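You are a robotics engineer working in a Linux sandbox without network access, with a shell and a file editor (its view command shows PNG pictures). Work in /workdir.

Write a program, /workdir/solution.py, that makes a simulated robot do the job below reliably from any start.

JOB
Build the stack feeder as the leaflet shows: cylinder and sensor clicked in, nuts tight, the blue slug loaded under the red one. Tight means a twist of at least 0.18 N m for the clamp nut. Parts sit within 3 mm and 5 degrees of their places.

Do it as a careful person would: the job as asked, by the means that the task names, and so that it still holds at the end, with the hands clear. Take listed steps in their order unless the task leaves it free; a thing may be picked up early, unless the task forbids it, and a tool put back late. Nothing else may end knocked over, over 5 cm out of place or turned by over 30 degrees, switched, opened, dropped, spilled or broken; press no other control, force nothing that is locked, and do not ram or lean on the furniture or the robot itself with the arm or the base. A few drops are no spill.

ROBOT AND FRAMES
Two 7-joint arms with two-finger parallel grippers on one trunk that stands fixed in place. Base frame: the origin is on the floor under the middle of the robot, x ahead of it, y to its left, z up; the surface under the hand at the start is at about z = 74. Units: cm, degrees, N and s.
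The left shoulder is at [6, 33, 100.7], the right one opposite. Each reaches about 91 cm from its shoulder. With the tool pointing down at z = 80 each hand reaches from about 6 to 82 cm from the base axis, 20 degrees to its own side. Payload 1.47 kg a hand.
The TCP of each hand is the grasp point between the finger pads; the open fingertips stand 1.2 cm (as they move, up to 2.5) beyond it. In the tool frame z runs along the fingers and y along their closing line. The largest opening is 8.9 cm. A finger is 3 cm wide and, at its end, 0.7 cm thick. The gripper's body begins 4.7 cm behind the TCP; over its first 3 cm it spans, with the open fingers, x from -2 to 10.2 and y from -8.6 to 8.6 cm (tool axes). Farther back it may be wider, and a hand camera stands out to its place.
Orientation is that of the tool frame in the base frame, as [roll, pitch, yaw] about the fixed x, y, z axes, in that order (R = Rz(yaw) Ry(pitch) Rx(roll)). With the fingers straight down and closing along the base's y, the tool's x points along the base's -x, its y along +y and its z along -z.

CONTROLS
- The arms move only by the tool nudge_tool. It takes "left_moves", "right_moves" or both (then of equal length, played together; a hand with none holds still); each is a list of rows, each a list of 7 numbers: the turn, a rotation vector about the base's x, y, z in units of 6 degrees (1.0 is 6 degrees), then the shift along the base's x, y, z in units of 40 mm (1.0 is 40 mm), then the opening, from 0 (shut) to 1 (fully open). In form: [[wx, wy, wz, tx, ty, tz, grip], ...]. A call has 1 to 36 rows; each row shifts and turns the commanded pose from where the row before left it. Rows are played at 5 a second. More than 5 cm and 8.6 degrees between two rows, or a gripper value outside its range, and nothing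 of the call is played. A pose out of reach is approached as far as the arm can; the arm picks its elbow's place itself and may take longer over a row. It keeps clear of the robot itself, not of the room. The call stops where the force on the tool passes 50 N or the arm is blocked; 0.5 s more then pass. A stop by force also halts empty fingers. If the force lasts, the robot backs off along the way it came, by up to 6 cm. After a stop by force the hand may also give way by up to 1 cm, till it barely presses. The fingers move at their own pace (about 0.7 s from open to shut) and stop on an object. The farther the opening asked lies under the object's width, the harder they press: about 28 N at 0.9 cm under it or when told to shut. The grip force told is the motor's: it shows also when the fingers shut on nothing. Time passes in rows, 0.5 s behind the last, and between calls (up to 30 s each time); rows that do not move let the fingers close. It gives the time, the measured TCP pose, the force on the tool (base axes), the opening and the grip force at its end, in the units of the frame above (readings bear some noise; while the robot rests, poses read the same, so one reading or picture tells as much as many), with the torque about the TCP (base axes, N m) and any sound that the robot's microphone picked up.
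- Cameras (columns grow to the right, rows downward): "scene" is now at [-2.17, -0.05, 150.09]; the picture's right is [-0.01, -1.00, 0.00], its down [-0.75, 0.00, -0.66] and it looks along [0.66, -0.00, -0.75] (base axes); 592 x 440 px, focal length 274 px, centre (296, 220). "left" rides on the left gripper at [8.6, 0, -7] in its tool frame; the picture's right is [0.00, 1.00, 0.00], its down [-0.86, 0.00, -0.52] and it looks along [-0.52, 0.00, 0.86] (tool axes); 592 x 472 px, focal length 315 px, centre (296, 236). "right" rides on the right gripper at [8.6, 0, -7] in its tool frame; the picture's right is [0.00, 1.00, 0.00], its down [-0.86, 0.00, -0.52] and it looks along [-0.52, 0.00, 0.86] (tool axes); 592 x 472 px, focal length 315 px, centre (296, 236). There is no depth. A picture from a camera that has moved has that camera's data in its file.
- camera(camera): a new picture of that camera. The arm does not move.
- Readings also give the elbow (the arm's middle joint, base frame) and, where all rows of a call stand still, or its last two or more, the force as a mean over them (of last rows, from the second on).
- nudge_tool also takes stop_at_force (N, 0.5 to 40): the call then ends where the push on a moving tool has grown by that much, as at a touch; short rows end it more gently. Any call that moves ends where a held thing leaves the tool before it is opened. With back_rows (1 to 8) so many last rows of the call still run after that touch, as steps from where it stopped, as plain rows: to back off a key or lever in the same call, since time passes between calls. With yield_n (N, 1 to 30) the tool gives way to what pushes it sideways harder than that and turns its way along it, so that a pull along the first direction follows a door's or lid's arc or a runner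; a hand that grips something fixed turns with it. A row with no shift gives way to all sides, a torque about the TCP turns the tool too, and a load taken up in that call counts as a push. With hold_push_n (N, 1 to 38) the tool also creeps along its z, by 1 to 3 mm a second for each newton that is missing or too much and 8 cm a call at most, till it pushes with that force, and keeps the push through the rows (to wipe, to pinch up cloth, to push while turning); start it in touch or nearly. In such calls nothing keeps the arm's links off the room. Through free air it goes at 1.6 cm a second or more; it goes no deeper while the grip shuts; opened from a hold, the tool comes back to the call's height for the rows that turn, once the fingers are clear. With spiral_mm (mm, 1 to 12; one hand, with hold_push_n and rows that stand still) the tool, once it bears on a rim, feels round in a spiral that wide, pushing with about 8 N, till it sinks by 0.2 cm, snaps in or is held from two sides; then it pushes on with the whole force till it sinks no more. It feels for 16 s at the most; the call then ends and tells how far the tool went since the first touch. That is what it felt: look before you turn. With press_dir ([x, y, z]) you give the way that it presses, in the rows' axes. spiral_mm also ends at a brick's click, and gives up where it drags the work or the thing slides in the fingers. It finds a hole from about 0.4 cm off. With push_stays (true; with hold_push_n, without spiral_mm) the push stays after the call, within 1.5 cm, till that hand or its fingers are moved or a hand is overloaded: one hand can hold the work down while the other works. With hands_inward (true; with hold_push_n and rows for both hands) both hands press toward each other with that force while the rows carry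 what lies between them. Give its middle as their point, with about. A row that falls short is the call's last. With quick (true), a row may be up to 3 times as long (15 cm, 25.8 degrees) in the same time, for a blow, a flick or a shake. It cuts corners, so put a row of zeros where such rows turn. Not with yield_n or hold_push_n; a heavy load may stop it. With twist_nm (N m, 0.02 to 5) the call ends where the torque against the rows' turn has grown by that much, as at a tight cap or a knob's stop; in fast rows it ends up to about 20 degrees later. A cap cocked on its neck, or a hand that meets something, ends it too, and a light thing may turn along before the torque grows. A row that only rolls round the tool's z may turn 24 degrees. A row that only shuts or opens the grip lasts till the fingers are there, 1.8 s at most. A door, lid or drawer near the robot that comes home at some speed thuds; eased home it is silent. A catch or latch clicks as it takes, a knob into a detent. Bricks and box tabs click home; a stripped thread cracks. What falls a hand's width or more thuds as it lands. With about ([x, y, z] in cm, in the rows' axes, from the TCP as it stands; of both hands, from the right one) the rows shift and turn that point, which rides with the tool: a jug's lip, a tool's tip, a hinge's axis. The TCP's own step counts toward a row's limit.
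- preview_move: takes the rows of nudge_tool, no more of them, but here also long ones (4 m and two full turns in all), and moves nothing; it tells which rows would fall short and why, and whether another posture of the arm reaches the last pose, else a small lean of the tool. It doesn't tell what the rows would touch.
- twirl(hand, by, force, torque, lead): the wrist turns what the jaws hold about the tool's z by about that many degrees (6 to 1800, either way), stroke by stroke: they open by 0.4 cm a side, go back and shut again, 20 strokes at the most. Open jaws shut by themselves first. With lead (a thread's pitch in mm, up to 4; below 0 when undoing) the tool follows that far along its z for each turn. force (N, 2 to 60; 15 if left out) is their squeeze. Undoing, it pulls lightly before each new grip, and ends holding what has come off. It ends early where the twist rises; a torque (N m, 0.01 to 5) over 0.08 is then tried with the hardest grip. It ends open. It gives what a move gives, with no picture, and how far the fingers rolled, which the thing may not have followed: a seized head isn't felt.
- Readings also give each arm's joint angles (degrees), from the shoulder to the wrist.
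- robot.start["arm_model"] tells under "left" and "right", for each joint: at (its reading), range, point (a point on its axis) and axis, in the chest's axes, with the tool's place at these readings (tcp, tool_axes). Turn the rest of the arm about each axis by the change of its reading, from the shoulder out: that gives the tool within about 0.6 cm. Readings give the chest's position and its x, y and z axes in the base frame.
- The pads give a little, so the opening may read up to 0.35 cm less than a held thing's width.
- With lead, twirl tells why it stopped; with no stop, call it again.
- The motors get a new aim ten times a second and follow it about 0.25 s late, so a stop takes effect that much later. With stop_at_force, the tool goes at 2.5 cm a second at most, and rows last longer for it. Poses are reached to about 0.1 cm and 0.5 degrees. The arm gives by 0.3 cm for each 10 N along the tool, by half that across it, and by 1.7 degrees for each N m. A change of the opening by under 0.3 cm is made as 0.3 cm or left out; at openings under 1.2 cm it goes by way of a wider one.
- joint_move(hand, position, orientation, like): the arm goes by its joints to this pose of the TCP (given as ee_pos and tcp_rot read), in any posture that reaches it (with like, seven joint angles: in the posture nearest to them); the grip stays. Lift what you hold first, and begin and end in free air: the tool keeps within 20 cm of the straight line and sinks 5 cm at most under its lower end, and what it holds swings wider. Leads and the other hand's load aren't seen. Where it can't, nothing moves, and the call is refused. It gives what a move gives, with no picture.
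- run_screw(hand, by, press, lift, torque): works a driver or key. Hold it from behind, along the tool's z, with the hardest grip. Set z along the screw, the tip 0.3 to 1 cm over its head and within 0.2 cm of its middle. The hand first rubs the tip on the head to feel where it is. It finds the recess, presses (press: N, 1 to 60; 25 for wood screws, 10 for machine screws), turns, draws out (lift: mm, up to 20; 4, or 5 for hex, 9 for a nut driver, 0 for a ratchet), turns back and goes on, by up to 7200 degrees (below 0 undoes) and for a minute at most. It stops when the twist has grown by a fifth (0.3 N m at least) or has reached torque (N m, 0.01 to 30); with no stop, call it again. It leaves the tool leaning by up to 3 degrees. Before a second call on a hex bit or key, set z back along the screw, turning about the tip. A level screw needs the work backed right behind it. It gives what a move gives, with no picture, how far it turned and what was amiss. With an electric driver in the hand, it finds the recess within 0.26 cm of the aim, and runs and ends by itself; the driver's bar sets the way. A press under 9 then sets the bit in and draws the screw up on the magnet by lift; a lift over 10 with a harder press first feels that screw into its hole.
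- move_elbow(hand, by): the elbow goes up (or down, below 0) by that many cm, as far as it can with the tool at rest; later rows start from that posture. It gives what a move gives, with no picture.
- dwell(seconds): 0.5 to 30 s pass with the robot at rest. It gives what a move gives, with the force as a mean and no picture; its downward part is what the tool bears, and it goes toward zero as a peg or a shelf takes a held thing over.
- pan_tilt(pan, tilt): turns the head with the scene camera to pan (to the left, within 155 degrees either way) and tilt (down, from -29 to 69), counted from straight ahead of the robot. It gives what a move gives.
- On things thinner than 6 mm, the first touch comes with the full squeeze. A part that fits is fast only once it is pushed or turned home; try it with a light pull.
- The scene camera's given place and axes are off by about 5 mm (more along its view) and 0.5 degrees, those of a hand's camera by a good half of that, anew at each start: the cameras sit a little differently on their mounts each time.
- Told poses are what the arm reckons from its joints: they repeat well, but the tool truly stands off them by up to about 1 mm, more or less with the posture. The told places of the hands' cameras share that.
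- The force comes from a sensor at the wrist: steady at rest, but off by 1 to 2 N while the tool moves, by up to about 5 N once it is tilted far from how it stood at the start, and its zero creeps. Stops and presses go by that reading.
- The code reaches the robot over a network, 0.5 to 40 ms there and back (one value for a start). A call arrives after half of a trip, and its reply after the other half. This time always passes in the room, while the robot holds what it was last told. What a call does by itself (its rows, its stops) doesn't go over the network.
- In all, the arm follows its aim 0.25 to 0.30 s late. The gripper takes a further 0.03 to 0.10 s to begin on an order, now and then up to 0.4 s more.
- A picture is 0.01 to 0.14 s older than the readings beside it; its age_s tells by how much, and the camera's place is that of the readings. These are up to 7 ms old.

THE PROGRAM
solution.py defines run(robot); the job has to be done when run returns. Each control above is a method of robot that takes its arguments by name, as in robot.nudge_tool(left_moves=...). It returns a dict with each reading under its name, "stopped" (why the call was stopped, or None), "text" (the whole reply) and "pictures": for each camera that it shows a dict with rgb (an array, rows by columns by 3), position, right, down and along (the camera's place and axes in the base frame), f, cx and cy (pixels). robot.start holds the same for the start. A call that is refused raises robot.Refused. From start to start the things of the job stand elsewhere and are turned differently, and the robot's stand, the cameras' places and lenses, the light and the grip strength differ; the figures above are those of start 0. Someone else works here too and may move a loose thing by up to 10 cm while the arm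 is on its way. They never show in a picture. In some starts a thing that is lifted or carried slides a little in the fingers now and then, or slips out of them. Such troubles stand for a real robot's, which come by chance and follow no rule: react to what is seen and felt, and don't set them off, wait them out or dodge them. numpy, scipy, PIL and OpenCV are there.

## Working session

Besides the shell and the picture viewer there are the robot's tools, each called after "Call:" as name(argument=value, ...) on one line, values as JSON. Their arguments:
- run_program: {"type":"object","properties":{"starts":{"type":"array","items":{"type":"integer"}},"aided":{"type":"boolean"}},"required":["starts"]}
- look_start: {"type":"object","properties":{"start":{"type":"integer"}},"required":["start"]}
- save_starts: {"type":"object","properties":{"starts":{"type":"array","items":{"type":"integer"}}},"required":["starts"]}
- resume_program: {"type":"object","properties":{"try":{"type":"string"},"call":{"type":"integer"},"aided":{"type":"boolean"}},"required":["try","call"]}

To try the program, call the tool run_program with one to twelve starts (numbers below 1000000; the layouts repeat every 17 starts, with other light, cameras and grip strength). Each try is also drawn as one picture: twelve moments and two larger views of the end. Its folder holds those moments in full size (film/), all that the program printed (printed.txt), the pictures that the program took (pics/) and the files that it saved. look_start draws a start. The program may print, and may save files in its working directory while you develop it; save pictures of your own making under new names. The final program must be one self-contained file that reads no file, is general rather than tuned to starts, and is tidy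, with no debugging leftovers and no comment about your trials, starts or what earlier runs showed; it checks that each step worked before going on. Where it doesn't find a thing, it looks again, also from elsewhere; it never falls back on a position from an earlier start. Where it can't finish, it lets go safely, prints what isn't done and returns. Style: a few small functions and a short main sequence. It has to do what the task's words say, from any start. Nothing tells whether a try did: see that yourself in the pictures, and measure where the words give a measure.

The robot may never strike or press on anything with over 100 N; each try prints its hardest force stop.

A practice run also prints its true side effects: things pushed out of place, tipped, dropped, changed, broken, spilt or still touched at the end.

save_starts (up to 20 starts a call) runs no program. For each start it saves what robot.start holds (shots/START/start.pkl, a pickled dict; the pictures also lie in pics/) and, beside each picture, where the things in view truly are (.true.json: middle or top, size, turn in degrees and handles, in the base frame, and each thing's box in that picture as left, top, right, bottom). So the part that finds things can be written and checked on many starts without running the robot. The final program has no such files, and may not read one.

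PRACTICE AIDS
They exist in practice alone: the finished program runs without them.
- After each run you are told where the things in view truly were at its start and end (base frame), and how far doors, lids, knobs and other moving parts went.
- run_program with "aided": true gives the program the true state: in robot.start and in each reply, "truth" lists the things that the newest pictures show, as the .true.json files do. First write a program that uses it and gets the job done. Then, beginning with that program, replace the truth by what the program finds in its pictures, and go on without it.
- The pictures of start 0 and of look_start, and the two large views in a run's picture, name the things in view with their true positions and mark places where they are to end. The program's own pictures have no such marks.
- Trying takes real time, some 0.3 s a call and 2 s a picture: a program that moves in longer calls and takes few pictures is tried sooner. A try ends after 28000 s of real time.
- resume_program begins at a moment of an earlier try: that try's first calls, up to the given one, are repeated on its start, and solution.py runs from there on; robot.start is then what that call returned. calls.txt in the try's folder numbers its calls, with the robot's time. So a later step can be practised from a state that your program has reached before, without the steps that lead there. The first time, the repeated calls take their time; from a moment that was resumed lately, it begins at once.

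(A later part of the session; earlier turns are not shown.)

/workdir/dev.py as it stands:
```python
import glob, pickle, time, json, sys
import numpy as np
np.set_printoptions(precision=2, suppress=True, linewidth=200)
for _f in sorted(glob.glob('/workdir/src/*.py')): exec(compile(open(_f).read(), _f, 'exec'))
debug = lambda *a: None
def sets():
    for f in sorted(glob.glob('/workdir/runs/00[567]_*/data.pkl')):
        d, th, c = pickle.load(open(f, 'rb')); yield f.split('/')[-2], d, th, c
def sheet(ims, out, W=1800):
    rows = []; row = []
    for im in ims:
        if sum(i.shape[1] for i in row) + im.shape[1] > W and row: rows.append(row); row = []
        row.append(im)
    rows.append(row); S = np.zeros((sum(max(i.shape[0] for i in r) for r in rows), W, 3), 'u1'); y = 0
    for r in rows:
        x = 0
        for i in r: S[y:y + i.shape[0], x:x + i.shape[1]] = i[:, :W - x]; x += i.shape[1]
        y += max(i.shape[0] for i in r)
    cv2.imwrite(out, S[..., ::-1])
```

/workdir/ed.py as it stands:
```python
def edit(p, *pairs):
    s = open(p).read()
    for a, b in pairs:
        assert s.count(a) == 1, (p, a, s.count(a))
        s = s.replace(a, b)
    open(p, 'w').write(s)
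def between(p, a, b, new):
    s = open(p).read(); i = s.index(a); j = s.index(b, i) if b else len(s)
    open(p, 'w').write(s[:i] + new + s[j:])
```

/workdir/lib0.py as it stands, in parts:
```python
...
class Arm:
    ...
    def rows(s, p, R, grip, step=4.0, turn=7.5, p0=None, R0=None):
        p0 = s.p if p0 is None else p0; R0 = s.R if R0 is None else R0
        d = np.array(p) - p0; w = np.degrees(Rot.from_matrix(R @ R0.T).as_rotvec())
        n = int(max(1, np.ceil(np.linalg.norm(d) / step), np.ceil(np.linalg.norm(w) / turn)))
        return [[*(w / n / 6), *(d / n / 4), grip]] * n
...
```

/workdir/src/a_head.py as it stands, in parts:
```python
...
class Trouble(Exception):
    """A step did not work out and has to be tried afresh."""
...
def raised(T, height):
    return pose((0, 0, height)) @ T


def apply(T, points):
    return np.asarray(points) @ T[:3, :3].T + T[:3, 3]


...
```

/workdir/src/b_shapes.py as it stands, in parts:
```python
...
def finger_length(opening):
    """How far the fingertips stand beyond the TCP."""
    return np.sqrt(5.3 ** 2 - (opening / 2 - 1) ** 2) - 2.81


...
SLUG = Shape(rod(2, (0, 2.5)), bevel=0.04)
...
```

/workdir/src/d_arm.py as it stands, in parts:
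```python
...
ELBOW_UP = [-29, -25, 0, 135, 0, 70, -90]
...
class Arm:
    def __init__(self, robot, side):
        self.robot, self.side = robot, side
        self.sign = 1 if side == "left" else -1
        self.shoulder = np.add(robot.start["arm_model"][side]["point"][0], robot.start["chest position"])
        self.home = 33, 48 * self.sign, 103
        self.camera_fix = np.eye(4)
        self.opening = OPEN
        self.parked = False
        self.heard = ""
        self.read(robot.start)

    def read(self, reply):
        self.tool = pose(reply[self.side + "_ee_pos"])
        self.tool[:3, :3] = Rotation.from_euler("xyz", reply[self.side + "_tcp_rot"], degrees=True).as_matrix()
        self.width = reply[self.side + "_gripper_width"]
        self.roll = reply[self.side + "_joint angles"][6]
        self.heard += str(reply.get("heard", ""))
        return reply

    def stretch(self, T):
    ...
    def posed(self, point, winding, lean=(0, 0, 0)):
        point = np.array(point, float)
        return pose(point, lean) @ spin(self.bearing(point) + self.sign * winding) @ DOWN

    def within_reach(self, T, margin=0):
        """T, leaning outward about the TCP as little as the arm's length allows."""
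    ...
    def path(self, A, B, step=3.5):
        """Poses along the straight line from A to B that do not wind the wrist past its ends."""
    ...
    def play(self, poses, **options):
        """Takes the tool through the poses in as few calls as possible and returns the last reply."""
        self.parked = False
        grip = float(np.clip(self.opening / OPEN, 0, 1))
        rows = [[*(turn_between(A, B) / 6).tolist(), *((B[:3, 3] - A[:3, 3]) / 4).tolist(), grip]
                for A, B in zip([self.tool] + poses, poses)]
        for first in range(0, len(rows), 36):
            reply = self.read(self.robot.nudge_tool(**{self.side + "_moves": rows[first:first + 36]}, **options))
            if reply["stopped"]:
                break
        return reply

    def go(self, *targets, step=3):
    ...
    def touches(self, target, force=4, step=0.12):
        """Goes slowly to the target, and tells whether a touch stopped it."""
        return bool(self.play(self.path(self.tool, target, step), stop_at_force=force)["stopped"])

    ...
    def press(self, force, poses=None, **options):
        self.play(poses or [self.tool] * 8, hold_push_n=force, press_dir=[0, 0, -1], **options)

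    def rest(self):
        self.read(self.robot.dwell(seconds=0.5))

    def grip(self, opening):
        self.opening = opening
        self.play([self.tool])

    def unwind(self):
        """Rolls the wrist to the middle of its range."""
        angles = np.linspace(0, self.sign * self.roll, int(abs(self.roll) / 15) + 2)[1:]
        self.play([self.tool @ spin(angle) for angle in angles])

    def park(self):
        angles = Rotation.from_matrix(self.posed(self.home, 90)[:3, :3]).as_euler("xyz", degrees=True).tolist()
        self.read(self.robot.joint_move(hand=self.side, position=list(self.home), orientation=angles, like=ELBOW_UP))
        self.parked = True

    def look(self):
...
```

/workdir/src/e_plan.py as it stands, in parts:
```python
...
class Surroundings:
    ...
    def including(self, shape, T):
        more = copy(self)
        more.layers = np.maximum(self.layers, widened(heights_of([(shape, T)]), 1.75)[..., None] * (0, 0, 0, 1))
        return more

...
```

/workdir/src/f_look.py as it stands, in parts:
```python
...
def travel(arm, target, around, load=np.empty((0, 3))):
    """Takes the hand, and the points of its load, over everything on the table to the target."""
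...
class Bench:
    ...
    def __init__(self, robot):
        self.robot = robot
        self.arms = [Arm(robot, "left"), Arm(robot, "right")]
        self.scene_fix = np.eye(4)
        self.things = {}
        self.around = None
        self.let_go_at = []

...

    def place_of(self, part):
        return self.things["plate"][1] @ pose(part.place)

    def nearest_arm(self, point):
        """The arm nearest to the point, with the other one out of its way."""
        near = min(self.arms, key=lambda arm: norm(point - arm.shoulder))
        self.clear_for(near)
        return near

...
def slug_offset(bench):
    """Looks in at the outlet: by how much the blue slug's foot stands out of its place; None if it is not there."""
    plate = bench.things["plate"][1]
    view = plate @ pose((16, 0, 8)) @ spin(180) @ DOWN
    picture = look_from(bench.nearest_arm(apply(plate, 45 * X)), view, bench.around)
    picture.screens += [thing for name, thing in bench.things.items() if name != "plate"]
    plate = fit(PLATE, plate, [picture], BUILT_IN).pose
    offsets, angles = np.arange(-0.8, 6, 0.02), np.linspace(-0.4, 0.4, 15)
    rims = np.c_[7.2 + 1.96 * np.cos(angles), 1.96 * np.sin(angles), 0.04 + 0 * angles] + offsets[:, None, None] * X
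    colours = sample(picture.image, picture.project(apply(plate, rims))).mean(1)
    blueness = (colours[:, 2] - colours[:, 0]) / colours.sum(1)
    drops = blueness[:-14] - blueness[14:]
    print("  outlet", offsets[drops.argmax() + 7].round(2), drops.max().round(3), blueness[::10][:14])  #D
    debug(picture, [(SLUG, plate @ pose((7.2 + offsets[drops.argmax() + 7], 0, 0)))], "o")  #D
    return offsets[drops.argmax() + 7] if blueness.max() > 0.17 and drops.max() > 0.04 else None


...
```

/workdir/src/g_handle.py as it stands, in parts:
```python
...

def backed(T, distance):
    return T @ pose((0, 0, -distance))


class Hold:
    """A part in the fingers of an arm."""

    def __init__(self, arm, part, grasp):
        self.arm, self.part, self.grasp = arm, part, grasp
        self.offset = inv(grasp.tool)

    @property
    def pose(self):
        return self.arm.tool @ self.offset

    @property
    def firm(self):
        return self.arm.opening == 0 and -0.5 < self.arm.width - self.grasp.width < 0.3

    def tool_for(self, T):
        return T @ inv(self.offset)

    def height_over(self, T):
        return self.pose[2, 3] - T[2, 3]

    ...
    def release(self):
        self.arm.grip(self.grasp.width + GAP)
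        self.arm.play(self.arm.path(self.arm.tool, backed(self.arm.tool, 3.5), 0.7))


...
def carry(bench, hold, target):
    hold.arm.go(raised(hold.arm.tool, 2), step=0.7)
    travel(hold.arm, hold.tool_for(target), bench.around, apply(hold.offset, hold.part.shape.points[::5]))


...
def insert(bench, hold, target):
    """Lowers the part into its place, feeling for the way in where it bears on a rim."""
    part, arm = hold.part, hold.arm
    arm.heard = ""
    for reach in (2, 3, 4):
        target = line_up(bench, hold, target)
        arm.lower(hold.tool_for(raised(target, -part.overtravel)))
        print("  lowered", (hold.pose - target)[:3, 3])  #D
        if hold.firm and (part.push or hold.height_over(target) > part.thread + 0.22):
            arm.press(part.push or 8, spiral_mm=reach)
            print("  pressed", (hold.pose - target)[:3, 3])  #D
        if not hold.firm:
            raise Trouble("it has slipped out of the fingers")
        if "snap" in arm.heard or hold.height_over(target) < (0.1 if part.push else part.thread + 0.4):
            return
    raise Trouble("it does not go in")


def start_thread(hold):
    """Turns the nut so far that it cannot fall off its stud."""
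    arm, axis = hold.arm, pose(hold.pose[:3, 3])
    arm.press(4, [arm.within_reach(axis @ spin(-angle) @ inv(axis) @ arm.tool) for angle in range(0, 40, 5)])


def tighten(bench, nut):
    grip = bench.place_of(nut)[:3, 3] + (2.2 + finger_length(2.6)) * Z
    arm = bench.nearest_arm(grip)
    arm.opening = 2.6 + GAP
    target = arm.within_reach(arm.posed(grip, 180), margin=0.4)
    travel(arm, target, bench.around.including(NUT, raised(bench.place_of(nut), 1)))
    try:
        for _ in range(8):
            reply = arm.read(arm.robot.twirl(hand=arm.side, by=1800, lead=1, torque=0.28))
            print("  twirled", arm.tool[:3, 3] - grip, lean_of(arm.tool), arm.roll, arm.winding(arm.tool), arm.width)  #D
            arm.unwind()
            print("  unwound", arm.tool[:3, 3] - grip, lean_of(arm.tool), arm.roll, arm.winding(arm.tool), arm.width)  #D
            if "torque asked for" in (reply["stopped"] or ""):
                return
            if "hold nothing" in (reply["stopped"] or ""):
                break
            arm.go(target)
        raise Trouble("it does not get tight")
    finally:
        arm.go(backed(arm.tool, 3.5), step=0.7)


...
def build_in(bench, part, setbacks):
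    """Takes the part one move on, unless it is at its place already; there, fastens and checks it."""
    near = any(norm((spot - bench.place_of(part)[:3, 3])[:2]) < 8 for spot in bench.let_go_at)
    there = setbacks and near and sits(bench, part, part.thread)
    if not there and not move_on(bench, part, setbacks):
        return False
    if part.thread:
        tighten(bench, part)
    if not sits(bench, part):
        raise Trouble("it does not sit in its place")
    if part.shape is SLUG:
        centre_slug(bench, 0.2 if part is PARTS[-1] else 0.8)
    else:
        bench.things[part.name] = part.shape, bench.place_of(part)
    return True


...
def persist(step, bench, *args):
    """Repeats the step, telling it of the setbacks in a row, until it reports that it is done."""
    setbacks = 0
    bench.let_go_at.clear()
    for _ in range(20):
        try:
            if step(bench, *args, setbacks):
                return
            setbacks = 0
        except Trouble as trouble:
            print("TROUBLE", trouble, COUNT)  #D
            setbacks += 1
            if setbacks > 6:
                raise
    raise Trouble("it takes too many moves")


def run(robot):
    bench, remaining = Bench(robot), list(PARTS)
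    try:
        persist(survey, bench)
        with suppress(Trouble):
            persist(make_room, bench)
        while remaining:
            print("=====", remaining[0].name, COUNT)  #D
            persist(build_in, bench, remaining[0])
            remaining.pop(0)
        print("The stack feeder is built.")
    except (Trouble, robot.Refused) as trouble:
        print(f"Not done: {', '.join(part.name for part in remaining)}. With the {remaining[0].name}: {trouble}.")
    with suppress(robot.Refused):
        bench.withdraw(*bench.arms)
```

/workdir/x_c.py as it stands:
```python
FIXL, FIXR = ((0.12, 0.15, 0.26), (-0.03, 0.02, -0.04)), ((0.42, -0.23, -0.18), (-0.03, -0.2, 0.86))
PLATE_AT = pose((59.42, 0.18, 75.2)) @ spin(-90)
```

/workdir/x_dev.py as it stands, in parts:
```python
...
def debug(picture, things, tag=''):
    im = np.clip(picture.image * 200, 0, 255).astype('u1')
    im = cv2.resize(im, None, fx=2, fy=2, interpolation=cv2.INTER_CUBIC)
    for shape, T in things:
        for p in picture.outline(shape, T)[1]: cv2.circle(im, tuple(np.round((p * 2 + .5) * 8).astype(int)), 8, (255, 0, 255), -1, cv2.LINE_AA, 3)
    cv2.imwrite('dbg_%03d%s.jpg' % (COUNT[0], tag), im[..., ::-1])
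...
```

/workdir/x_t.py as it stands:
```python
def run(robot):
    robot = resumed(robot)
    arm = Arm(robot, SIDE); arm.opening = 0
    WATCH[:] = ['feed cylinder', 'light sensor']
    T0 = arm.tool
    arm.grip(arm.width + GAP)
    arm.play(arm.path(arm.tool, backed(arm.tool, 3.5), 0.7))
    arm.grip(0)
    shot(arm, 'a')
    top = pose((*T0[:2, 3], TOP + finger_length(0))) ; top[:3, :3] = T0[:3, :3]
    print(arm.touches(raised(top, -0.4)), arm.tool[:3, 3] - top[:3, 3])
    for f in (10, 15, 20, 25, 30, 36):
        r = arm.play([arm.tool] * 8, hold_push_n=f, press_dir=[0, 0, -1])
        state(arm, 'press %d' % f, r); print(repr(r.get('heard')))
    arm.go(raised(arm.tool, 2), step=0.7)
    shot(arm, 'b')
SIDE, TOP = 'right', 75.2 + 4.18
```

Call:
resume_program(try="030_start57", call=291, aided=true)

```text
start 57: the program ran to its end; ended at 624 s after 14 calls; force stops 0; side effects: none; picture: runs/033_start57/film.png
truly, at the start (base frame, cm): feed pusher middle [47.8, 14.8, 75.1], turned 72.0 degrees; tube bridge middle [49.6, -9.1, 76.3], turned -17.0 degrees; stack tube middle [68.0, -21.0, 79.0], turned 114.0 degrees; test slug middle [56.9, -32.3, 75.2], turned -169.0 degrees; test slug middle [64.2, -30.1, 75.2], turned -27.0 degrees; feed cylinder middle [69.4, 24.6, 75.3], turned 2.0 degrees; light sensor middle [68.7, 38.8, 74.8], turned 133.0 degrees; clamp nut middle [51.0, -18.8, 75.5], turned 144.0 degrees; clamp nut middle [61.0, -19.5, 75.5], turned 114.0 degrees
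truly, at the end (base frame, cm): feed pusher middle [64.5, -1.8, 76.3], turned -90.0 degrees; tube bridge middle [49.5, -9.3, 76.3], turned -18.0 degrees; stack tube middle [68.0, -21.0, 79.0], turned 114.0 degrees; test slug middle [56.9, -32.3, 75.2], turned -169.0 degrees; test slug middle [64.2, -30.1, 75.2], turned -27.0 degrees; feed cylinder middle [64.5, 5.9, 77.2], turned -90.0 degrees; light sensor middle [47.8, -1.1, 74.8], turned 16.0 degrees; clamp nut middle [51.0, -18.8, 75.5], turned 144.0 degrees; clamp nut middle [61.0, -19.5, 75.5], turned 114.0 degrees; leaflet middle [87.8, -7.7, 87.3], turned -77.0 degrees; camera tray middle [61.5, -54.5, 75.7], turned -90.0 degrees
    [1 t=602.8 nudge_tool ] right joints allow a turn about the tool's z of: [260.0, -130.0]
    [2 t=604.6 nudge_tool ] right joints allow a turn about the tool's z of: [250.0, -130.0]
    [3 t=605.6 nudge_tool ] right joints allow a turn about the tool's z of: [250.0, -130.0]
a [ 68.41 -12.23  82.3 ] [-0.2 -0.3 -0. ] 0.0 [('feed cylinder', [64.5, 5.9, 77.2], 0), ('light sensor', [47.8, -1.1, 74.8], 90)]
    [5 t=607.8 nudge_tool {'stop_at_force': 4}] right joints allow a turn about the tool's z of: [260.0, -130.0]
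False [ 0.04  0.   -0.38]
    [6 t=610.0 nudge_tool {'hold_push_n': 10}] right joints allow a turn about the tool's z of: [260.0, -130.0]
press 10 [ 68.57 -12.07  79.28] [-0.2 -0.5 -0. ] 0.0 [-3.5, -2.6, 10.7] [-0.04, 0.12, 0.02]
None
    [7 t=612.2 nudge_tool {'hold_push_n': 15}] right joints allow a turn about the tool's z of: [260.0, -130.0]
press 15 [ 68.57 -12.07  79.28] [-0.2 -0.5 -0. ] 0.0 [-6.0, -3.9, 15.3] [-0.05, 0.21, 0.01]
None
    [8 t=614.4 nudge_tool {'hold_push_n': 20}] right joints allow a turn about the tool's z of: [260.0, -130.0]
press 20 [ 68.57 -12.07  79.28] [-0.2 -0.5 -0. ] 0.0 [-8.2, -3.9, 19.6] [-0.08, 0.27, 0.0]
None
    [9 t=616.6 nudge_tool {'hold_push_n': 25}] right joints allow a turn about the tool's z of: [260.0, -130.0]
press 25 [ 68.58 -12.07  79.28] [-0.2 -0.5 -0. ] 0.0 [-10.6, -5.1, 24.2] [-0.1, 0.33, 0.0]
None
    [10 t=618.7 nudge_tool {'hold_push_n': 30}] right joints allow a turn about the tool's z of: [260.0, -130.0]
press 30 [ 68.58 -12.07  79.28] [-0.2 -0.6 -0. ] 0.0 [-14.0, -6.6, 30.3] [-0.15, 0.42, 0.0]
None
    [11 t=620.9 nudge_tool {'hold_push_n': 36}] right joints allow a turn about the tool's z of: [260.0, -130.0]
press 36 [ 68.58 -12.06  79.28] [-0.2 -0.5 -0. ] 0.0 [-16.9, -8.0, 35.1] [-0.19, 0.5, 0.02]
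None
    [12 t=622.1 nudge_tool ] right joints allow a turn about the tool's z of: [260.0, -130.0]
    [13 t=623.6 nudge_tool {'stop_at_force': 8}] right joints allow a turn about the tool's z of: [260.0, -130.0]
b [ 68.49 -12.16  80.96] [-0.2 -0.3 -0. ] 0.0 [('feed cylinder', [64.5, 5.9, 77.2], 0), ('light sensor', [47.8, -1.1, 74.8], 90)]
```

```bash
cd /workdir && sed -i "s/^SIDE, TOP = .*/SIDE, TOP = 'left', 75.2 + 4.18/" x_t.py && cat src/*.py x_dev.py x_r.py x_t.py > solution.py
```

```text
(no output)
```

Call:
resume_program(try="030_start56", call=252, aided=true)

```text
start 56: the program crashed; ended at 522 s after 13 calls; force stops 0; side effects: none; picture: runs/034_start56/film.png
truly, at the start (base frame, cm): feed pusher middle [46.2, 34.0, 75.1], turned -66.0 degrees; tube bridge middle [47.4, 1.8, 76.3], turned 82.0 degrees; stack tube middle [57.4, -26.3, 79.0], turned -54.0 degrees; test slug middle [77.6, 11.4, 75.2], turned -42.0 degrees; test slug middle [58.8, -9.3, 75.2], turned 20.0 degrees; feed cylinder middle [61.6, 32.8, 75.3], turned -131.0 degrees; light sensor middle [54.0, 14.6, 74.8], turned 147.0 degrees; clamp nut middle [50.0, -13.0, 75.5], turned -171.0 degrees; clamp nut middle [45.2, -6.2, 75.5], turned -134.0 degrees
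truly, at the end (base frame, cm): feed pusher middle [64.5, 8.2, 76.3], turned -90.0 degrees; tube bridge middle [47.4, 1.8, 76.3], turned 82.0 degrees; stack tube middle [57.4, -26.3, 79.0], turned -54.0 degrees; test slug middle [77.6, 11.4, 75.2], turned -42.0 degrees; test slug middle [58.8, -9.3, 75.2], turned 20.0 degrees; feed cylinder middle [64.5, 15.9, 77.2], turned -90.0 degrees; light sensor middle [68.3, -2.2, 77.4], turned -91.0 degrees; clamp nut middle [50.0, -13.0, 75.5], turned -171.0 degrees; clamp nut middle [45.2, -6.2, 75.5], turned -134.0 degrees; leaflet middle [93.8, 5.1, 87.3], turned -85.0 degrees; camera tray middle [61.5, -44.5, 75.7], turned -90.0 degrees
.0]
    [3 t=503.9 nudge_tool ] left joints allow a turn about the tool's z of: [220.0, -140.0]
a [68.23 -1.98 82.53] [0.2 0.3 0. ] 0.0 [('feed cylinder', [64.5, 15.9, 77.2], 0), ('light sensor', [68.3, -2.2, 77.5], 0)]
    [5 t=506.1 nudge_tool {'stop_at_force': 4}] left joints allow a turn about the tool's z of: [220.0, -150.0] | stopped in row 8 (left hand): the force on the tool changed by as much as was asked; the commanded pose now lies on the row's line, as far along as the tool got
True [-0.15 -0.03  0.25]
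    [6 t=508.2 nudge_tool {'hold_push_n': 10}] left joints allow a turn about the tool's z of: [220.0, -150.0]
press 10 [68.34 -2.14 82.01] [-0.5 -0.3 -0. ] 0.0 [-3.9, 1.8, 10.7] [0.11, 0.13, 0.01]
None
    [7 t=510.4 nudge_tool {'hold_push_n': 15}] left joints allow a turn about the tool's z of: [220.0, -150.0]
press 15 [68.32 -2.12 82.  ] [-0.6 -0.5 -0. ] 0.0 [-4.8, 1.4, 15.7] [0.13, 0.19, 0.02]
None
    [8 t=512.5 nudge_tool {'hold_push_n': 20}] left joints allow a turn about the tool's z of: [220.0, -150.0] | heard: snap
press 20 [68.35 -2.13 81.91] [-0.6 -0.5 -0. ] 0.0 [-6.5, 2.7, 19.8] [0.17, 0.27, 0.03]
'snap'
    [9 t=514.6 nudge_tool {'hold_push_n': 25}] left joints allow a turn about the tool's z of: [220.0, -150.0]
press 25 [68.37 -2.14 81.91] [-0.7 -0.5 -0. ] 0.0 [-8.5, 3.7, 24.8] [0.22, 0.36, 0.01]
None
    [10 t=516.7 nudge_tool {'hold_push_n': 30}] left joints allow a turn about the tool's z of: [220.0, -150.0]
press 30 [68.39 -2.14 81.91] [-0.8 -0.5 -0. ] 0.0 [-11.7, 5.9, 31.2] [0.23, 0.5, 0.01]
None
    [11 t=518.9 nudge_tool {'hold_push_n': 36}] left joints allow a turn about the tool's z of: [220.0, -150.0]
press 36 [68.4  -2.15 81.91] [-0.8 -0.5 -0. ] 0.0 [-14.2, 7.0, 36.0] [0.28, 0.59, 0.08]
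None
    [12 t=520.0 nudge_tool ] left joints allow a turn about the tool's z of: [220.0, -150.0]
    [13 t=521.5 nudge_tool {'stop_at_force': 8}] left joints allow a turn about the tool's z of: [220.0, -150.0]
Traceback (most recent call last):
  File "solution.py", line 1334, in run
    arm.go(raised(arm.tool, 2), step=0.7)
    ~~~~~~^^^^^^^^^^^^^^^^^^^^^^^^^^^^^^^
  File "solution.py", line 563, in go
    raise Trouble(f"the {self.side} hand did not get to its aim")
<run_path>.Trouble: the left hand did not get to its aim
```

```bash
cd /workdir && grep -h '  outlet' runs/02[4-9]*/printed.txt runs/030*/printed.txt | cut -c1-130; cat t_out.py | head -30
```

```text
  outlet []
  outlet 0.3 0.089 [0.3  0.3  0.29 0.27 0.27 0.23 0.16 0.12 0.11 0.1  0.09 0.08 0.07 0.07]
  outlet 0.36 0.099 [0.28 0.28 0.27 0.27 0.26 0.23 0.16 0.12 0.11 0.09 0.08 0.08 0.08 0.07]
  outlet 0.3 0.099 [0.28 0.28 0.27 0.26 0.25 0.22 0.14 0.11 0.11 0.1  0.09 0.08 0.07 0.07]
  outlet 0.16 0.08 [0.29 0.28 0.26 0.26 0.23 0.17 0.13 0.12 0.11 0.1  0.09 0.08 0.07 0.07]
  outlet 0.3 0.084 [0.3  0.29 0.29 0.27 0.25 0.22 0.16 0.13 0.11 0.1  0.09 0.08 0.08 0.07]
  outlet 0.3 0.088 [0.29 0.28 0.28 0.27 0.25 0.22 0.15 0.12 0.11 0.1  0.09 0.08 0.07 0.07]
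  outlet 0.22 0.1 [0.3  0.3  0.3  0.28 0.27 0.22 0.14 0.12 0.11 0.09 0.09 0.08 0.08 0.07]
  outlet -0.08 0.092 [0.29 0.28 0.27 0.24 0.17 0.13 0.11 0.11 0.11 0.1  0.09 0.08 0.07 0.07]
  outlet -0.06 0.063 [0.28 0.28 0.27 0.26 0.21 0.17 0.15 0.14 0.13 0.12 0.12 0.11 0.1  0.1 ]
  outlet 0.02 0.06 [0.27 0.27 0.26 0.24 0.2  0.16 0.15 0.13 0.13 0.12 0.12 0.12 0.1  0.1 ]
  outlet -0.04 0.043 [0.26 0.25 0.25 0.23 0.2  0.17 0.16 0.14 0.13 0.12 0.11 0.11 0.1  0.1 ]
  outlet 0.16 0.069 [0.26 0.26 0.26 0.26 0.24 0.19 0.15 0.14 0.13 0.12 0.11 0.1  0.1  0.09]
  outlet 0.16 0.063 [0.26 0.25 0.25 0.24 0.22 0.17 0.14 0.13 0.12 0.1  0.1  0.1  0.1  0.09]
  outlet 0.12 0.039 [0.27 0.26 0.25 0.25 0.22 0.19 0.17 0.15 0.13 0.12 0.11 0.1  0.1  0.1 ]
  outlet 0.2 0.061 [0.26 0.26 0.26 0.23 0.23 0.19 0.16 0.14 0.13 0.12 0.11 0.11 0.1  0.09]
  outlet -0.1 0.058 [0.24 0.24 0.23 0.21 0.16 0.15 0.14 0.13 0.12 0.11 0.11 0.1  0.09 0.09]
  outlet 0.04 0.072 [0.29 0.29 0.28 0.26 0.23 0.17 0.15 0.14 0.13 0.12 0.11 0.11 0.1  0.09]
  outlet -0.02 0.081 [0.28 0.29 0.28 0.26 0.2  0.15 0.15 0.14 0.13 0.12 0.1  0.11 0.1  0.09]
  outlet 0.2 0.058 [0.27 0.26 0.25 0.25 0.22 0.18 0.14 0.13 0.13 0.12 0.11 0.1  0.1  0.1 ]
  outlet -0.1 0.073 [0.28 0.27 0.27 0.25 0.19 0.16 0.15 0.14 0.13 0.12 0.11 0.1  0.09 0.1 ]
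  outlet 0.0 0.068 [0.28 0.26 0.25 0.24 0.19 0.15 0.14 0.12 0.11 0.1  0.1  0.09 0.09 0.08]
  outlet 0.02 0.077 [0.26 0.27 0.26 0.25 0.2  0.15 0.12 0.12 0.12 0.1  0.09 0.08 0.08 0.08]
  outlet 0.1 0.078 [0.26 0.26 0.25 0.24 0.21 0.15 0.12 0.11 0.11 0.1  0.09 0.09 0.09 0.08]
  outlet 0.22 0.062 [0.29 0.29 0.28 0.26 0.25 0.22 0.17 0.16 0.15 0.14 0.13 0.12 0.11 0.11]
  outlet 0.22 0.058 [0.29 0.28 0.27 0.25 0.25 0.21 0.17 0.16 0.14 0.13 0.13 0.12 0.11 0.11]
  outlet 0.3 0.059 [0.28 0.27 0.26 0.25 0.24 0.23 0.18 0.16 0.14 0.13 0.13 0.12 0.11 0.11]
  outlet 0.0 0.059 [0.26 0.26 0.25 0.23 0.2  0.16 0.15 0.14 0.13 0.13 0.12 0.11 0.11 0.1 ]
from dev import *
exec(open('x_c.py').read())
for f in sorted(glob.glob(f'runs/{sys.argv[1]}*/pics/*_right.png'))[1:]:
    j = json.load(open(f[:-3] + 'json')); 
    shot = dict(j, rgb=cv2.imread(f)[..., ::-1])
    pic = Picture(shot, pose(*FIXR))
    pic.screens = [(p.shape, PLATE_AT @ pose(p.place)) for p in PARTS[:7]]
    pl = fit(PLATE, PLATE_AT, [pic], BUILT_IN)
    place = pl.pose @ pose((7.2, 0, 0))
    offsets, angles = np.arange(-0.8, 6, 0.02), np.linspace(-0.4, 0.4, 15)
    rims = 2 * np.c_[np.cos(angles), np.sin(angles), 0 * angles] + offsets[:, None, None] * X
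    colours = sample(pic.image, pic.project(apply(place, rims))).mean(1)
    blueness = (colours[:, 2] - colours[:, 0]) / colours.sum(1)
    drop = blueness[:-14] - blueness[14:]
    print(offsets[drop.argmax() + 7].round(2), drop.max().round(3), blueness[::10][:14], colours[20])
```

```bash
cd /workdir && cat > e1.py <<'E'
from ed import *
edit('src/d_arm.py',
('''    def __init__(self, robot, side):
        self.robot, self.side = robot, side
''', '''    def __init__(self, robot, side, sounds):
        self.robot, self.side, self.sounds = robot, side, sounds
'''),
('''        self.heard = ""
''', ''),
('''        self.heard += str(reply.get("heard", ""))
        return reply
''', '''        self.sounds.add(str(reply.get("heard")))
        return reply

    def call(self, control, **arguments):
        try:
            return self.read(getattr(self.robot, control)(**arguments))
        except self.robot.Refused as refusal:
            raise Trouble(refusal) from None
'''),
('''self.read(self.robot.nudge_tool(**{self.side + "_moves": rows[first:first + 36]}, **options))''',
 '''self.call("nudge_tool", **{self.side + "_moves": rows[first:first + 36]}, **options)'''),
('''self.read(self.robot.dwell(seconds=0.5))''', '''self.call("dwell", seconds=0.5)'''),
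('''    def unwind(self):''', '''    def back_off(self, distance):
        self.play(self.path(self.tool, backed(self.tool, distance), 0.7))

    def unwind(self):'''),
('''        angles = Rotation.from_matrix(self.posed(self.home, 90)[:3, :3]).as_euler("xyz", degrees=True).tolist()
        self.read(self.robot.joint_move(hand=self.side, position=list(self.home), orientation=angles, like=ELBOW_UP))
        self.parked = True
''', '''        """Goes home by the joints, which sets the elbow up; where they find no way, the hand goes there first."""
        home = self.posed(self.home, 90)
        angles = Rotation.from_matrix(home[:3, :3]).as_euler("xyz", degrees=True).tolist()
        for _ in range(2):
            with suppress(Trouble):
                self.call("joint_move", hand=self.side, position=list(self.home), orientation=angles, like=ELBOW_UP)
                break
            self.go(raised(self.tool, home[2, 3] - self.tool[2, 3]), home)
        self.parked = True
'''))
edit('src/a_head.py', ('''def apply(T, points):''', '''def backed(T, distance):
    return T @ pose((0, 0, -distance))


def apply(T, points):'''))
edit('src/f_look.py',
('''        self.arms = [Arm(robot, "left"), Arm(robot, "right")]
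''', '''        self.sounds = set()
        self.arms = [Arm(robot, side, self.sounds) for side in ("left", "right")]
'''),
('''    def place_of(self, part):''', '''    @property
    def clicked(self):
        return any("snap" in sound for sound in self.sounds)

    def place_of(self, part):'''),
('''    drops = blueness[:-14] - blueness[14:]
    print("  outlet", offsets[drops.argmax() + 7].round(2), drops.max().round(3), blueness[::10][:14])  #D
    debug(picture, [(SLUG, plate @ pose((7.2 + offsets[drops.argmax() + 7], 0, 0)))], "o")  #D
    return offsets[drops.argmax() + 7] if blueness.max() > 0.17 and drops.max() > 0.04 else None
''', '''    rim = offsets[(blueness[:-18] - blueness[18:]).argmax() + 9]
    print("  outlet", rim.round(2), (blueness[:-18] - blueness[18:]).max().round(3), blueness[::10][:14])  #D
    debug(picture, [(SLUG, plate @ pose((7.2 + rim, 0, 0)))], "o")  #D
    return rim if blueness.max() > 0.18 else None
'''))
edit('src/g_handle.py',
('''def backed(T, distance):
    return T @ pose((0, 0, -distance))


''', ''),
('''        self.arm.play(self.arm.path(self.arm.tool, backed(self.arm.tool, 3.5), 0.7))
''', '''        self.arm.back_off(3.5)
'''),
('''    hold.arm.go(raised(hold.arm.tool, 2), step=0.7)
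    travel(hold.arm, hold.tool_for(target), bench.around, apply(hold.offset, hold.part.shape.points[::5]))
''', '''    """Takes the part to the target, with room below in case it slides down in the fingers."""
    hold.arm.go(raised(hold.arm.tool, 2), step=0.7)
    travel(hold.arm, hold.tool_for(target), bench.around, apply(raised(hold.offset, 1), hold.part.shape.points[::5]))
'''),
('''    arm.heard = ""
''', '''    bench.sounds.clear()
'''),
('''"snap" in arm.heard or hold.height_over(target) < (0.1 if part.push else part.thread + 0.4):''',
 '''bench.clicked or hold.height_over(target) < (0.25 if part.push else part.thread + 0.4):'''),
('''def start_thread(hold):''', '''def click_in(bench, part):
    """Presses on the part with shut fingers, which bear more force than a grip does."""
    place = bench.place_of(part)
    above = place[:3, 3] + (part.shape.points[:, 2].max() + finger_length(0) + 0.5) * Z
    arm = bench.nearest_arm(above)
    target = arm.within_reach(arm.posed(above, 180), margin=0.6)
    arm.grip(0)
    travel(arm, target, bench.around.including(part.shape, place))
    if arm.touches(raised(target, -2)):
        arm.press(34)
    arm.back_off(5)
    if not bench.clicked:
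        raise Trouble("it does not click in")


def start_thread(hold):'''),
('''arm.read(arm.robot.twirl(hand=arm.side, by=1800, lead=1, torque=0.28))''', '''arm.call("twirl", hand=arm.side, by=1800, lead=1, torque=0.28)'''),
('''    if part.thread:
        tighten(bench, part)
''', '''    if part.push and not bench.clicked:
        click_in(bench, part)
    if part.thread:
        tighten(bench, part)
'''),
('''    except (Trouble, robot.Refused) as trouble:''', '''    except Trouble as trouble:'''),
('''    with suppress(robot.Refused):''', '''    with suppress(Trouble):'''))
E
python e1.py && grep -n "heard" src/*.py
```

```text
src/d_arm.py:33:        self.sounds.add(str(reply.get("heard")))
```

```bash
cd /workdir && cat src/*.py x_dev.py > solution.py && python -c "
import runpy; runpy.run_path('solution.py')" && nproc
```

```text
2
```

Call:
run_program(starts=[60,61,62,63,64,65,66,67], aided=true)

```text
start 60: the program ran to its end; ended at 1325 s after 511 calls; force stops 0; side effects: none; picture: runs/035_start60/film.png
truly, at the start (base frame, cm): feed pusher middle [73.5, 28.5, 75.1], turned -45.0 degrees; tube bridge middle [62.6, -12.7, 76.3], turned 20.0 degrees; stack tube middle [75.0, -14.6, 79.0], turned 125.0 degrees; test slug middle [53.6, 12.2, 75.2], turned -94.0 degrees; test slug middle [53.8, 0.2, 75.2], turned 65.0 degrees; feed cylinder middle [59.1, 42.0, 75.3], turned 169.0 degrees; light sensor middle [46.9, 17.8, 74.8], turned 128.0 degrees; clamp nut middle [57.8, 29.2, 75.5], turned 95.0 degrees; clamp nut middle [75.5, -7.1, 75.5], turned 84.0 degrees; camera tray middle [61.5, -44.5, 75.7], turned -90.0 degrees
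truly, at the end (base frame, cm): feed pusher middle [64.6, 8.2, 76.3], turned -90.0 degrees; tube bridge middle [64.5, 3.0, 77.5], turned 90.0 degrees; stack tube middle [64.5, 3.0, 83.7], turned 136.0 degrees; test slug middle [64.5, 3.1, 78.9], turned -10.0 degrees; feed cylinder middle [64.5, 15.9, 77.2], turned -90.0 degrees; light sensor middle [68.3, -2.2, 77.4], turned -90.0 degrees; clamp nut middle [68.7, 3.0, 80.2], turned 57.0 degrees; clamp nut middle [60.3, 3.0, 80.2], turned 18.0 degrees; camera tray middle [61.5, -44.5, 75.7], turned -90.0 degrees
.
    [510 t=1320.4 nudge_tool ] right joints allow a turn about the tool's z of: [140.0, -360.0]
                                                                                                                                                                                                                                                                                                                                                                                                                                                                                                                                                                                                                                                                                                                                                                                                                                                                                                                                                                                                                                                                                                                                                                                                                                                                                                                                                                                                                                                                                                                                                                                                                                                                                                                                                                                                  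                                                                                                                                                                                                                                                                                                                                                                                                                                                                                                                                                                                                                                                                                              .

start 61: the program ran to its end; ended at 948 s after 435 calls; force stops 0; side effects: none; picture: runs/035_start61/film.png
truly, at the start (base frame, cm): feed pusher middle [58.1, 7.3, 75.1], turned -50.0 degrees; tube bridge middle [66.4, -29.7, 76.3], turned 93.0 degrees; stack tube middle [79.7, -32.7, 79.0], turned 131.0 degrees; test slug middle [54.8, -19.8, 75.2], turned 69.0 degrees; test slug middle [55.2, -37.2, 75.2], turned -164.0 degrees; feed cylinder middle [75.5, 25.9, 75.3], turned 101.0 degrees; light sensor middle [66.6, 23.3, 74.8], turned 126.0 degrees; clamp nut middle [70.5, 14.1, 75.5], turned -66.0 degrees; clamp nut middle [60.3, -13.4, 75.5], turned -63.0 degrees
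truly, at the end (base frame, cm): feed pusher middle [69.4, -6.8, 76.3], turned -90.0 degrees; tube bridge middle [66.4, -29.7, 76.3], turned 93.0 degrees; stack tube middle [79.7, -32.7, 79.0], turned 131.0 degrees; test slug middle [54.8, -19.8, 75.2], turned 69.0 degrees; test slug middle [55.2, -37.2, 75.2], turned -164.0 degrees; feed cylinder middle [69.5, 0.9, 77.2], turned -90.0 degrees; light sensor middle [73.3, -17.2, 77.4], turned 90.0 degrees; clamp nut middle [70.5, 14.1, 75.5], turned -66.0 degrees; clamp nut middle [60.3, -13.4, 75.5], turned -63.0 degrees
n.
    [434 t=945.2 nudge_tool ] right joints allow a turn about the tool's z of: [260.0, -260.0]
                                                                                                                                                                                                                                                                                                                                                                                                                                                                                                                                                                                                                                                                                                                                                                                                                                                                                                                                                                                                                                                                                                                                                                                                                                                                                                                                                                                                                                                                                                                                                                                                                                                                                                                                                                                         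                                                                                                                                                                                                                                                                                                                                                                                                                                                                                                                                                                                                                                                                                                       .

start 62: the program ran to its end; ended at 475 s after 223 calls; force stops 0; side effects: none; picture: runs/035_start62/film.png
truly, at the start (base frame, cm): feed pusher middle [72.1, 30.0, 75.1], turned -100.0 degrees; tube bridge middle [53.9, -20.8, 76.3], turned -139.0 degrees; stack tube middle [62.0, -34.9, 79.0], turned 171.0 degrees; test slug middle [46.0, 12.6, 75.2], turned -38.0 degrees; test slug middle [47.4, -33.3, 75.2], turned 36.0 degrees; feed cylinder middle [57.5, 18.6, 75.3], turned -144.0 degrees; light sensor middle [52.2, -6.6, 74.8], turned -33.0 degrees; clamp nut middle [75.1, 7.7, 75.5], turned -117.0 degrees; clamp nut middle [78.5, -20.1, 75.5], turned 155.0 degrees
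truly, at the end (base frame, cm): feed pusher middle [64.5, -1.9, 76.3], turned -90.0 degrees; tube bridge middle [53.9, -20.8, 76.3], turned -139.0 degrees; stack tube middle [62.0, -34.9, 79.0], turned 171.0 degrees; test slug middle [46.0, 12.6, 75.2], turned -38.0 degrees; test slug middle [47.4, -33.3, 75.2], turned 36.0 degrees; feed cylinder middle [64.5, 9.1, 77.2], turned 90.0 degrees; light sensor middle [52.2, -6.6, 74.8], turned -33.0 degrees; clamp nut middle [75.1, 7.7, 75.5], turned -117.0 degrees; clamp nut middle [78.5, -20.1, 75.5], turned 155.0 degrees; camera tray middle [61.5, -54.5, 75.7], turned -90.0 degrees
in.
    [222 t=472.9 nudge_tool ] left joints allow a turn about the tool's z of: [260.0, -260.0]
                                                                                                                                                                                                                                                                                                                                                                                                                                                                                                                                                                                                                                                                                                                                                                                                                                                                                                                                                                                                                                                                                                                                                                                                                                                                                                                                                                                                                                                                                                                                                                                                                                                                                                                            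                                                                                                                                                                                                                                                                                                                                                                                                                                                                                                                                                                                                                                                                                                                                                                    .

start 63: the program ran to its end; ended at 1264 s after 504 calls; force stops 0; side effects: none; picture: runs/035_start63/film.png
truly, at the start (base frame, cm): feed pusher middle [48.8, 10.4, 75.1], turned -99.0 degrees; tube bridge middle [68.1, -30.1, 76.3], turned 148.0 degrees; stack tube middle [46.2, -15.7, 79.0], turned 154.0 degrees; test slug middle [55.9, -30.1, 75.2], turned 116.0 degrees; test slug middle [77.5, -7.9, 75.2], turned 148.0 degrees; feed cylinder middle [50.7, 31.8, 75.3], turned 15.0 degrees; light sensor middle [61.5, 35.7, 74.8], turned -49.0 degrees; clamp nut middle [45.4, 1.1, 75.5], turned 60.0 degrees; clamp nut middle [48.6, -25.0, 75.5], turned -126.0 degrees
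truly, at the end (base frame, cm): feed pusher middle [64.5, -1.8, 76.3], turned -90.0 degrees; tube bridge middle [64.5, -7.0, 77.5], turned 90.0 degrees; stack tube middle [64.5, -7.0, 83.7], turned 146.0 degrees; test slug middle [64.6, -7.0, 78.9], turned 174.0 degrees; feed cylinder middle [64.5, 5.9, 77.2], turned -90.0 degrees; light sensor middle [68.3, -12.2, 77.4], turned -90.0 degrees; clamp nut middle [68.7, -7.0, 80.2], turned 16.0 degrees; clamp nut middle [60.3, -7.0, 80.2], turned -80.0 degrees; camera tray middle [61.5, -54.5, 75.7], turned -90.0 degrees
.
    [503 t=1258.8 nudge_tool ] right joints allow a turn about the tool's z of: [150.0, -360.0]
                                                                                                                                                                                                                                                                                                                                                                                                                                                                                                                                                                                                                                                                                                                                                                                                                                                                                                                                                                                                                                                                                                                                                                                                                                                                                                                                                                                                                                                                                                                                                                                                                                                                                                                                                                                           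                                                                                                                                                                                                                                                                                                                                                                                                                                                                                                                                                                                                                                                                                                     .

start 64: the program ran to its end; ended at 1239 s after 486 calls; force stops 0; side effects: none; picture: runs/035_start64/film.png
truly, at the start (base frame, cm): feed pusher middle [46.6, 17.6, 75.1], turned -42.0 degrees; tube bridge middle [52.6, -26.3, 76.3], turned -77.0 degrees; stack tube middle [76.3, -34.6, 79.0], turned 77.0 degrees; test slug middle [73.3, -26.6, 75.2], turned -178.0 degrees; test slug middle [76.7, -17.1, 75.2], turned -122.0 degrees; feed cylinder middle [58.7, 24.0, 75.3], turned 102.0 degrees; light sensor middle [50.5, -0.6, 74.8], turned 90.0 degrees; clamp nut middle [50.4, -8.3, 75.5], turned 108.0 degrees; clamp nut middle [50.9, 10.6, 75.5], turned -20.0 degrees
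truly, at the end (base frame, cm): feed pusher middle [64.5, -1.8, 76.3], turned -90.0 degrees; tube bridge middle [64.5, -7.0, 77.5], turned -90.0 degrees; stack tube middle [64.5, -6.9, 83.7], turned 92.0 degrees; test slug middle [64.6, -7.0, 76.4], turned -168.0 degrees; test slug middle [64.4, -6.9, 78.9], turned -126.0 degrees; feed cylinder middle [64.5, 5.9, 77.2], turned -90.0 degrees; light sensor middle [68.3, -12.2, 77.4], turned -89.0 degrees; clamp nut middle [60.3, -7.0, 80.2], turned 80.0 degrees; clamp nut middle [68.7, -7.0, 80.2], turned -51.0 degrees; camera tray middle [61.5, -54.5, 75.7], turned -90.0 degrees
.
    [485 t=1234.3 nudge_tool ] right joints allow a turn about the tool's z of: [150.0, -360.0]
                                                                                                                                                                                                                                                                                                                                                                                                                                                                                                                                                                                                                                                                                                                                                                                                                                                                                                                                                                                                                                                                                                                                                                                                                                                                                                                                                                                                                                                                                                                                                                                                                                                                                                                              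                                                                                                                                                                                                                                                                                                                                                                                                                                                                                                                                                                                                                                                                                                                                                                  .

start 65: the program ran to its end; ended at 1277 s after 500 calls; force stops 0; side effects: none; picture: runs/035_start65/film.png
truly, at the start (base frame, cm): feed pusher middle [59.8, 16.0, 75.1], turned -99.0 degrees; tube bridge middle [75.9, -29.7, 76.3], turned 141.0 degrees; stack tube middle [50.5, -34.1, 79.0], turned -13.0 degrees; test slug middle [53.1, -8.0, 75.2], turned 61.0 degrees; test slug middle [75.1, -15.0, 75.2], turned 175.0 degrees; feed cylinder middle [44.2, 26.0, 75.3], turned -91.0 degrees; light sensor middle [55.4, -1.1, 74.8], turned -64.0 degrees; clamp nut middle [59.0, -32.9, 75.5], turned 148.0 degrees; clamp nut middle [53.3, -27.9, 75.5], turned 106.0 degrees
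truly, at the end (base frame, cm): feed pusher middle [64.5, -6.8, 76.3], turned -90.0 degrees; tube bridge middle [64.5, -12.0, 77.5], turned 90.0 degrees; stack tube middle [64.5, -12.0, 83.7], turned 15.0 degrees; feed cylinder middle [64.5, 0.9, 77.2], turned -90.0 degrees; light sensor middle [68.3, -17.2, 77.4], turned -90.0 degrees; clamp nut middle [60.3, -12.0, 80.2], turned 150.0 degrees; camera tray middle [61.5, -59.5, 75.7], turned -90.0 degrees
.
    [499 t=1271.7 nudge_tool ] right joints allow a turn about the tool's z of: [150.0, -360.0]
                                                                                                                                                                                                                                                                                                                                                                                                                                                                                                                                                                                                                                                                                                                                                                                                                                                                                                                                                                                                                                                                                                                                                                                                                                                                                                                                                                                                                                                                                                                                                                                                                                                                                                                                                                                                                                                                                                              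                                                                                                                                                                                                                                                                                                                                                                                                                                                                                                                                                                                  .

start 66: the program ran to its end; ended at 1395 s after 549 calls; force stops 0; side effects: none; picture: runs/035_start66/film.png
truly, at the start (base frame, cm): feed pusher middle [45.8, 25.3, 75.1], turned 152.0 degrees; tube bridge middle [59.2, -18.4, 76.3], turned 106.0 degrees; stack tube middle [75.0, -25.4, 79.0], turned -127.0 degrees; test slug middle [48.2, 2.9, 75.2], turned -170.0 degrees; test slug middle [69.2, -11.2, 75.2], turned -95.0 degrees; feed cylinder middle [55.4, 35.8, 75.3], turned -44.0 degrees; light sensor middle [39.6, 20.2, 74.8], turned -177.0 degrees; clamp nut middle [49.1, -16.5, 75.5], turned 108.0 degrees; clamp nut middle [40.6, -1.3, 75.5], turned -57.0 degrees
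truly, at the end (base frame, cm): feed pusher middle [59.5, 3.2, 76.3], turned -90.0 degrees; tube bridge middle [59.6, -2.0, 77.5], turned 90.0 degrees; stack tube middle [59.5, -2.0, 83.7], turned -108.0 degrees; test slug middle [59.6, -2.0, 76.4], turned -172.0 degrees; feed cylinder middle [59.5, 10.9, 77.2], turned -90.0 degrees; light sensor middle [63.3, -7.2, 77.4], turned -89.0 degrees; clamp nut middle [55.3, -2.0, 80.2], turned 84.0 degrees; clamp nut middle [63.7, -2.0, 80.2], turned -94.0 degrees; camera tray middle [56.5, -49.5, 75.7], turned -90.0 degrees
.
    [548 t=1390.0 nudge_tool ] right joints allow a turn about the tool's z of: [140.0, -360.0]
                                                                                                                                                                                                                                                                                                                                                                                                                                                                                                                                                                                                                                                                                                                                                                                                                                                                                                                                                                                                                                                                                                                                                                                                                                                                                                                                                                                                                                                                                                                                                                                                                                                                                                                                                                                          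                                                                                                                                                                                                                                                                                                                                                                                                                                                                                                                                                                                                                                                                                                      .

start 67: the program ran to its end; ended at 1316 s after 514 calls; force stops 0; side effects: none; picture: runs/035_start67/film.png
truly, at the start (base frame, cm): feed pusher middle [54.3, 15.7, 75.1], turned -86.0 degrees; tube bridge middle [63.2, -24.3, 76.3], turned -117.0 degrees; stack tube middle [59.2, -9.5, 79.0], turned 178.0 degrees; test slug middle [61.3, 25.4, 75.2], turned 0.0 degrees; test slug middle [55.0, 7.0, 75.2], turned 46.0 degrees; feed cylinder middle [61.4, 43.3, 75.3], turned -25.0 degrees; light sensor middle [68.2, 30.0, 74.8], turned 77.0 degrees; clamp nut middle [69.7, -12.3, 75.5], turned 55.0 degrees; clamp nut middle [49.8, -17.5, 75.5], turned 127.0 degrees; camera tray middle [66.5, -44.5, 75.7], turned -90.0 degrees
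truly, at the end (base frame, cm): feed pusher middle [69.5, 8.2, 76.3], turned -90.0 degrees; tube bridge middle [69.5, 3.0, 77.5], turned -90.0 degrees; stack tube middle [69.5, 3.0, 83.7], turned -169.0 degrees; test slug middle [69.5, 3.0, 78.9], turned 56.0 degrees; feed cylinder middle [69.5, 15.9, 77.2], turned -90.0 degrees; light sensor middle [73.3, -2.2, 77.4], turned -90.0 degrees; clamp nut middle [73.7, 3.0, 80.2], turned 16.0 degrees; clamp nut middle [65.3, 3.0, 80.2], turned 101.0 degrees; camera tray middle [66.5, -44.5, 75.7], turned -90.0 degrees
.
    [513 t=1311.0 nudge_tool ] right joints allow a turn about the tool's z of: [140.0, -360.0]
                                                                                                                                                                                                                                                                                                                                                                                                                                                                                                                                                                                                                                                                                                                                                                                                                                                                                                                                                                                                                                                                                                                                                                                                                                                                                                                                                                                                                                                                                                                                                                                                                                                                                                                                                                                                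                                                                                                                                                                                                                                                                                                                                                                                                                                                                                                                                                                                                                                                                                                .
```

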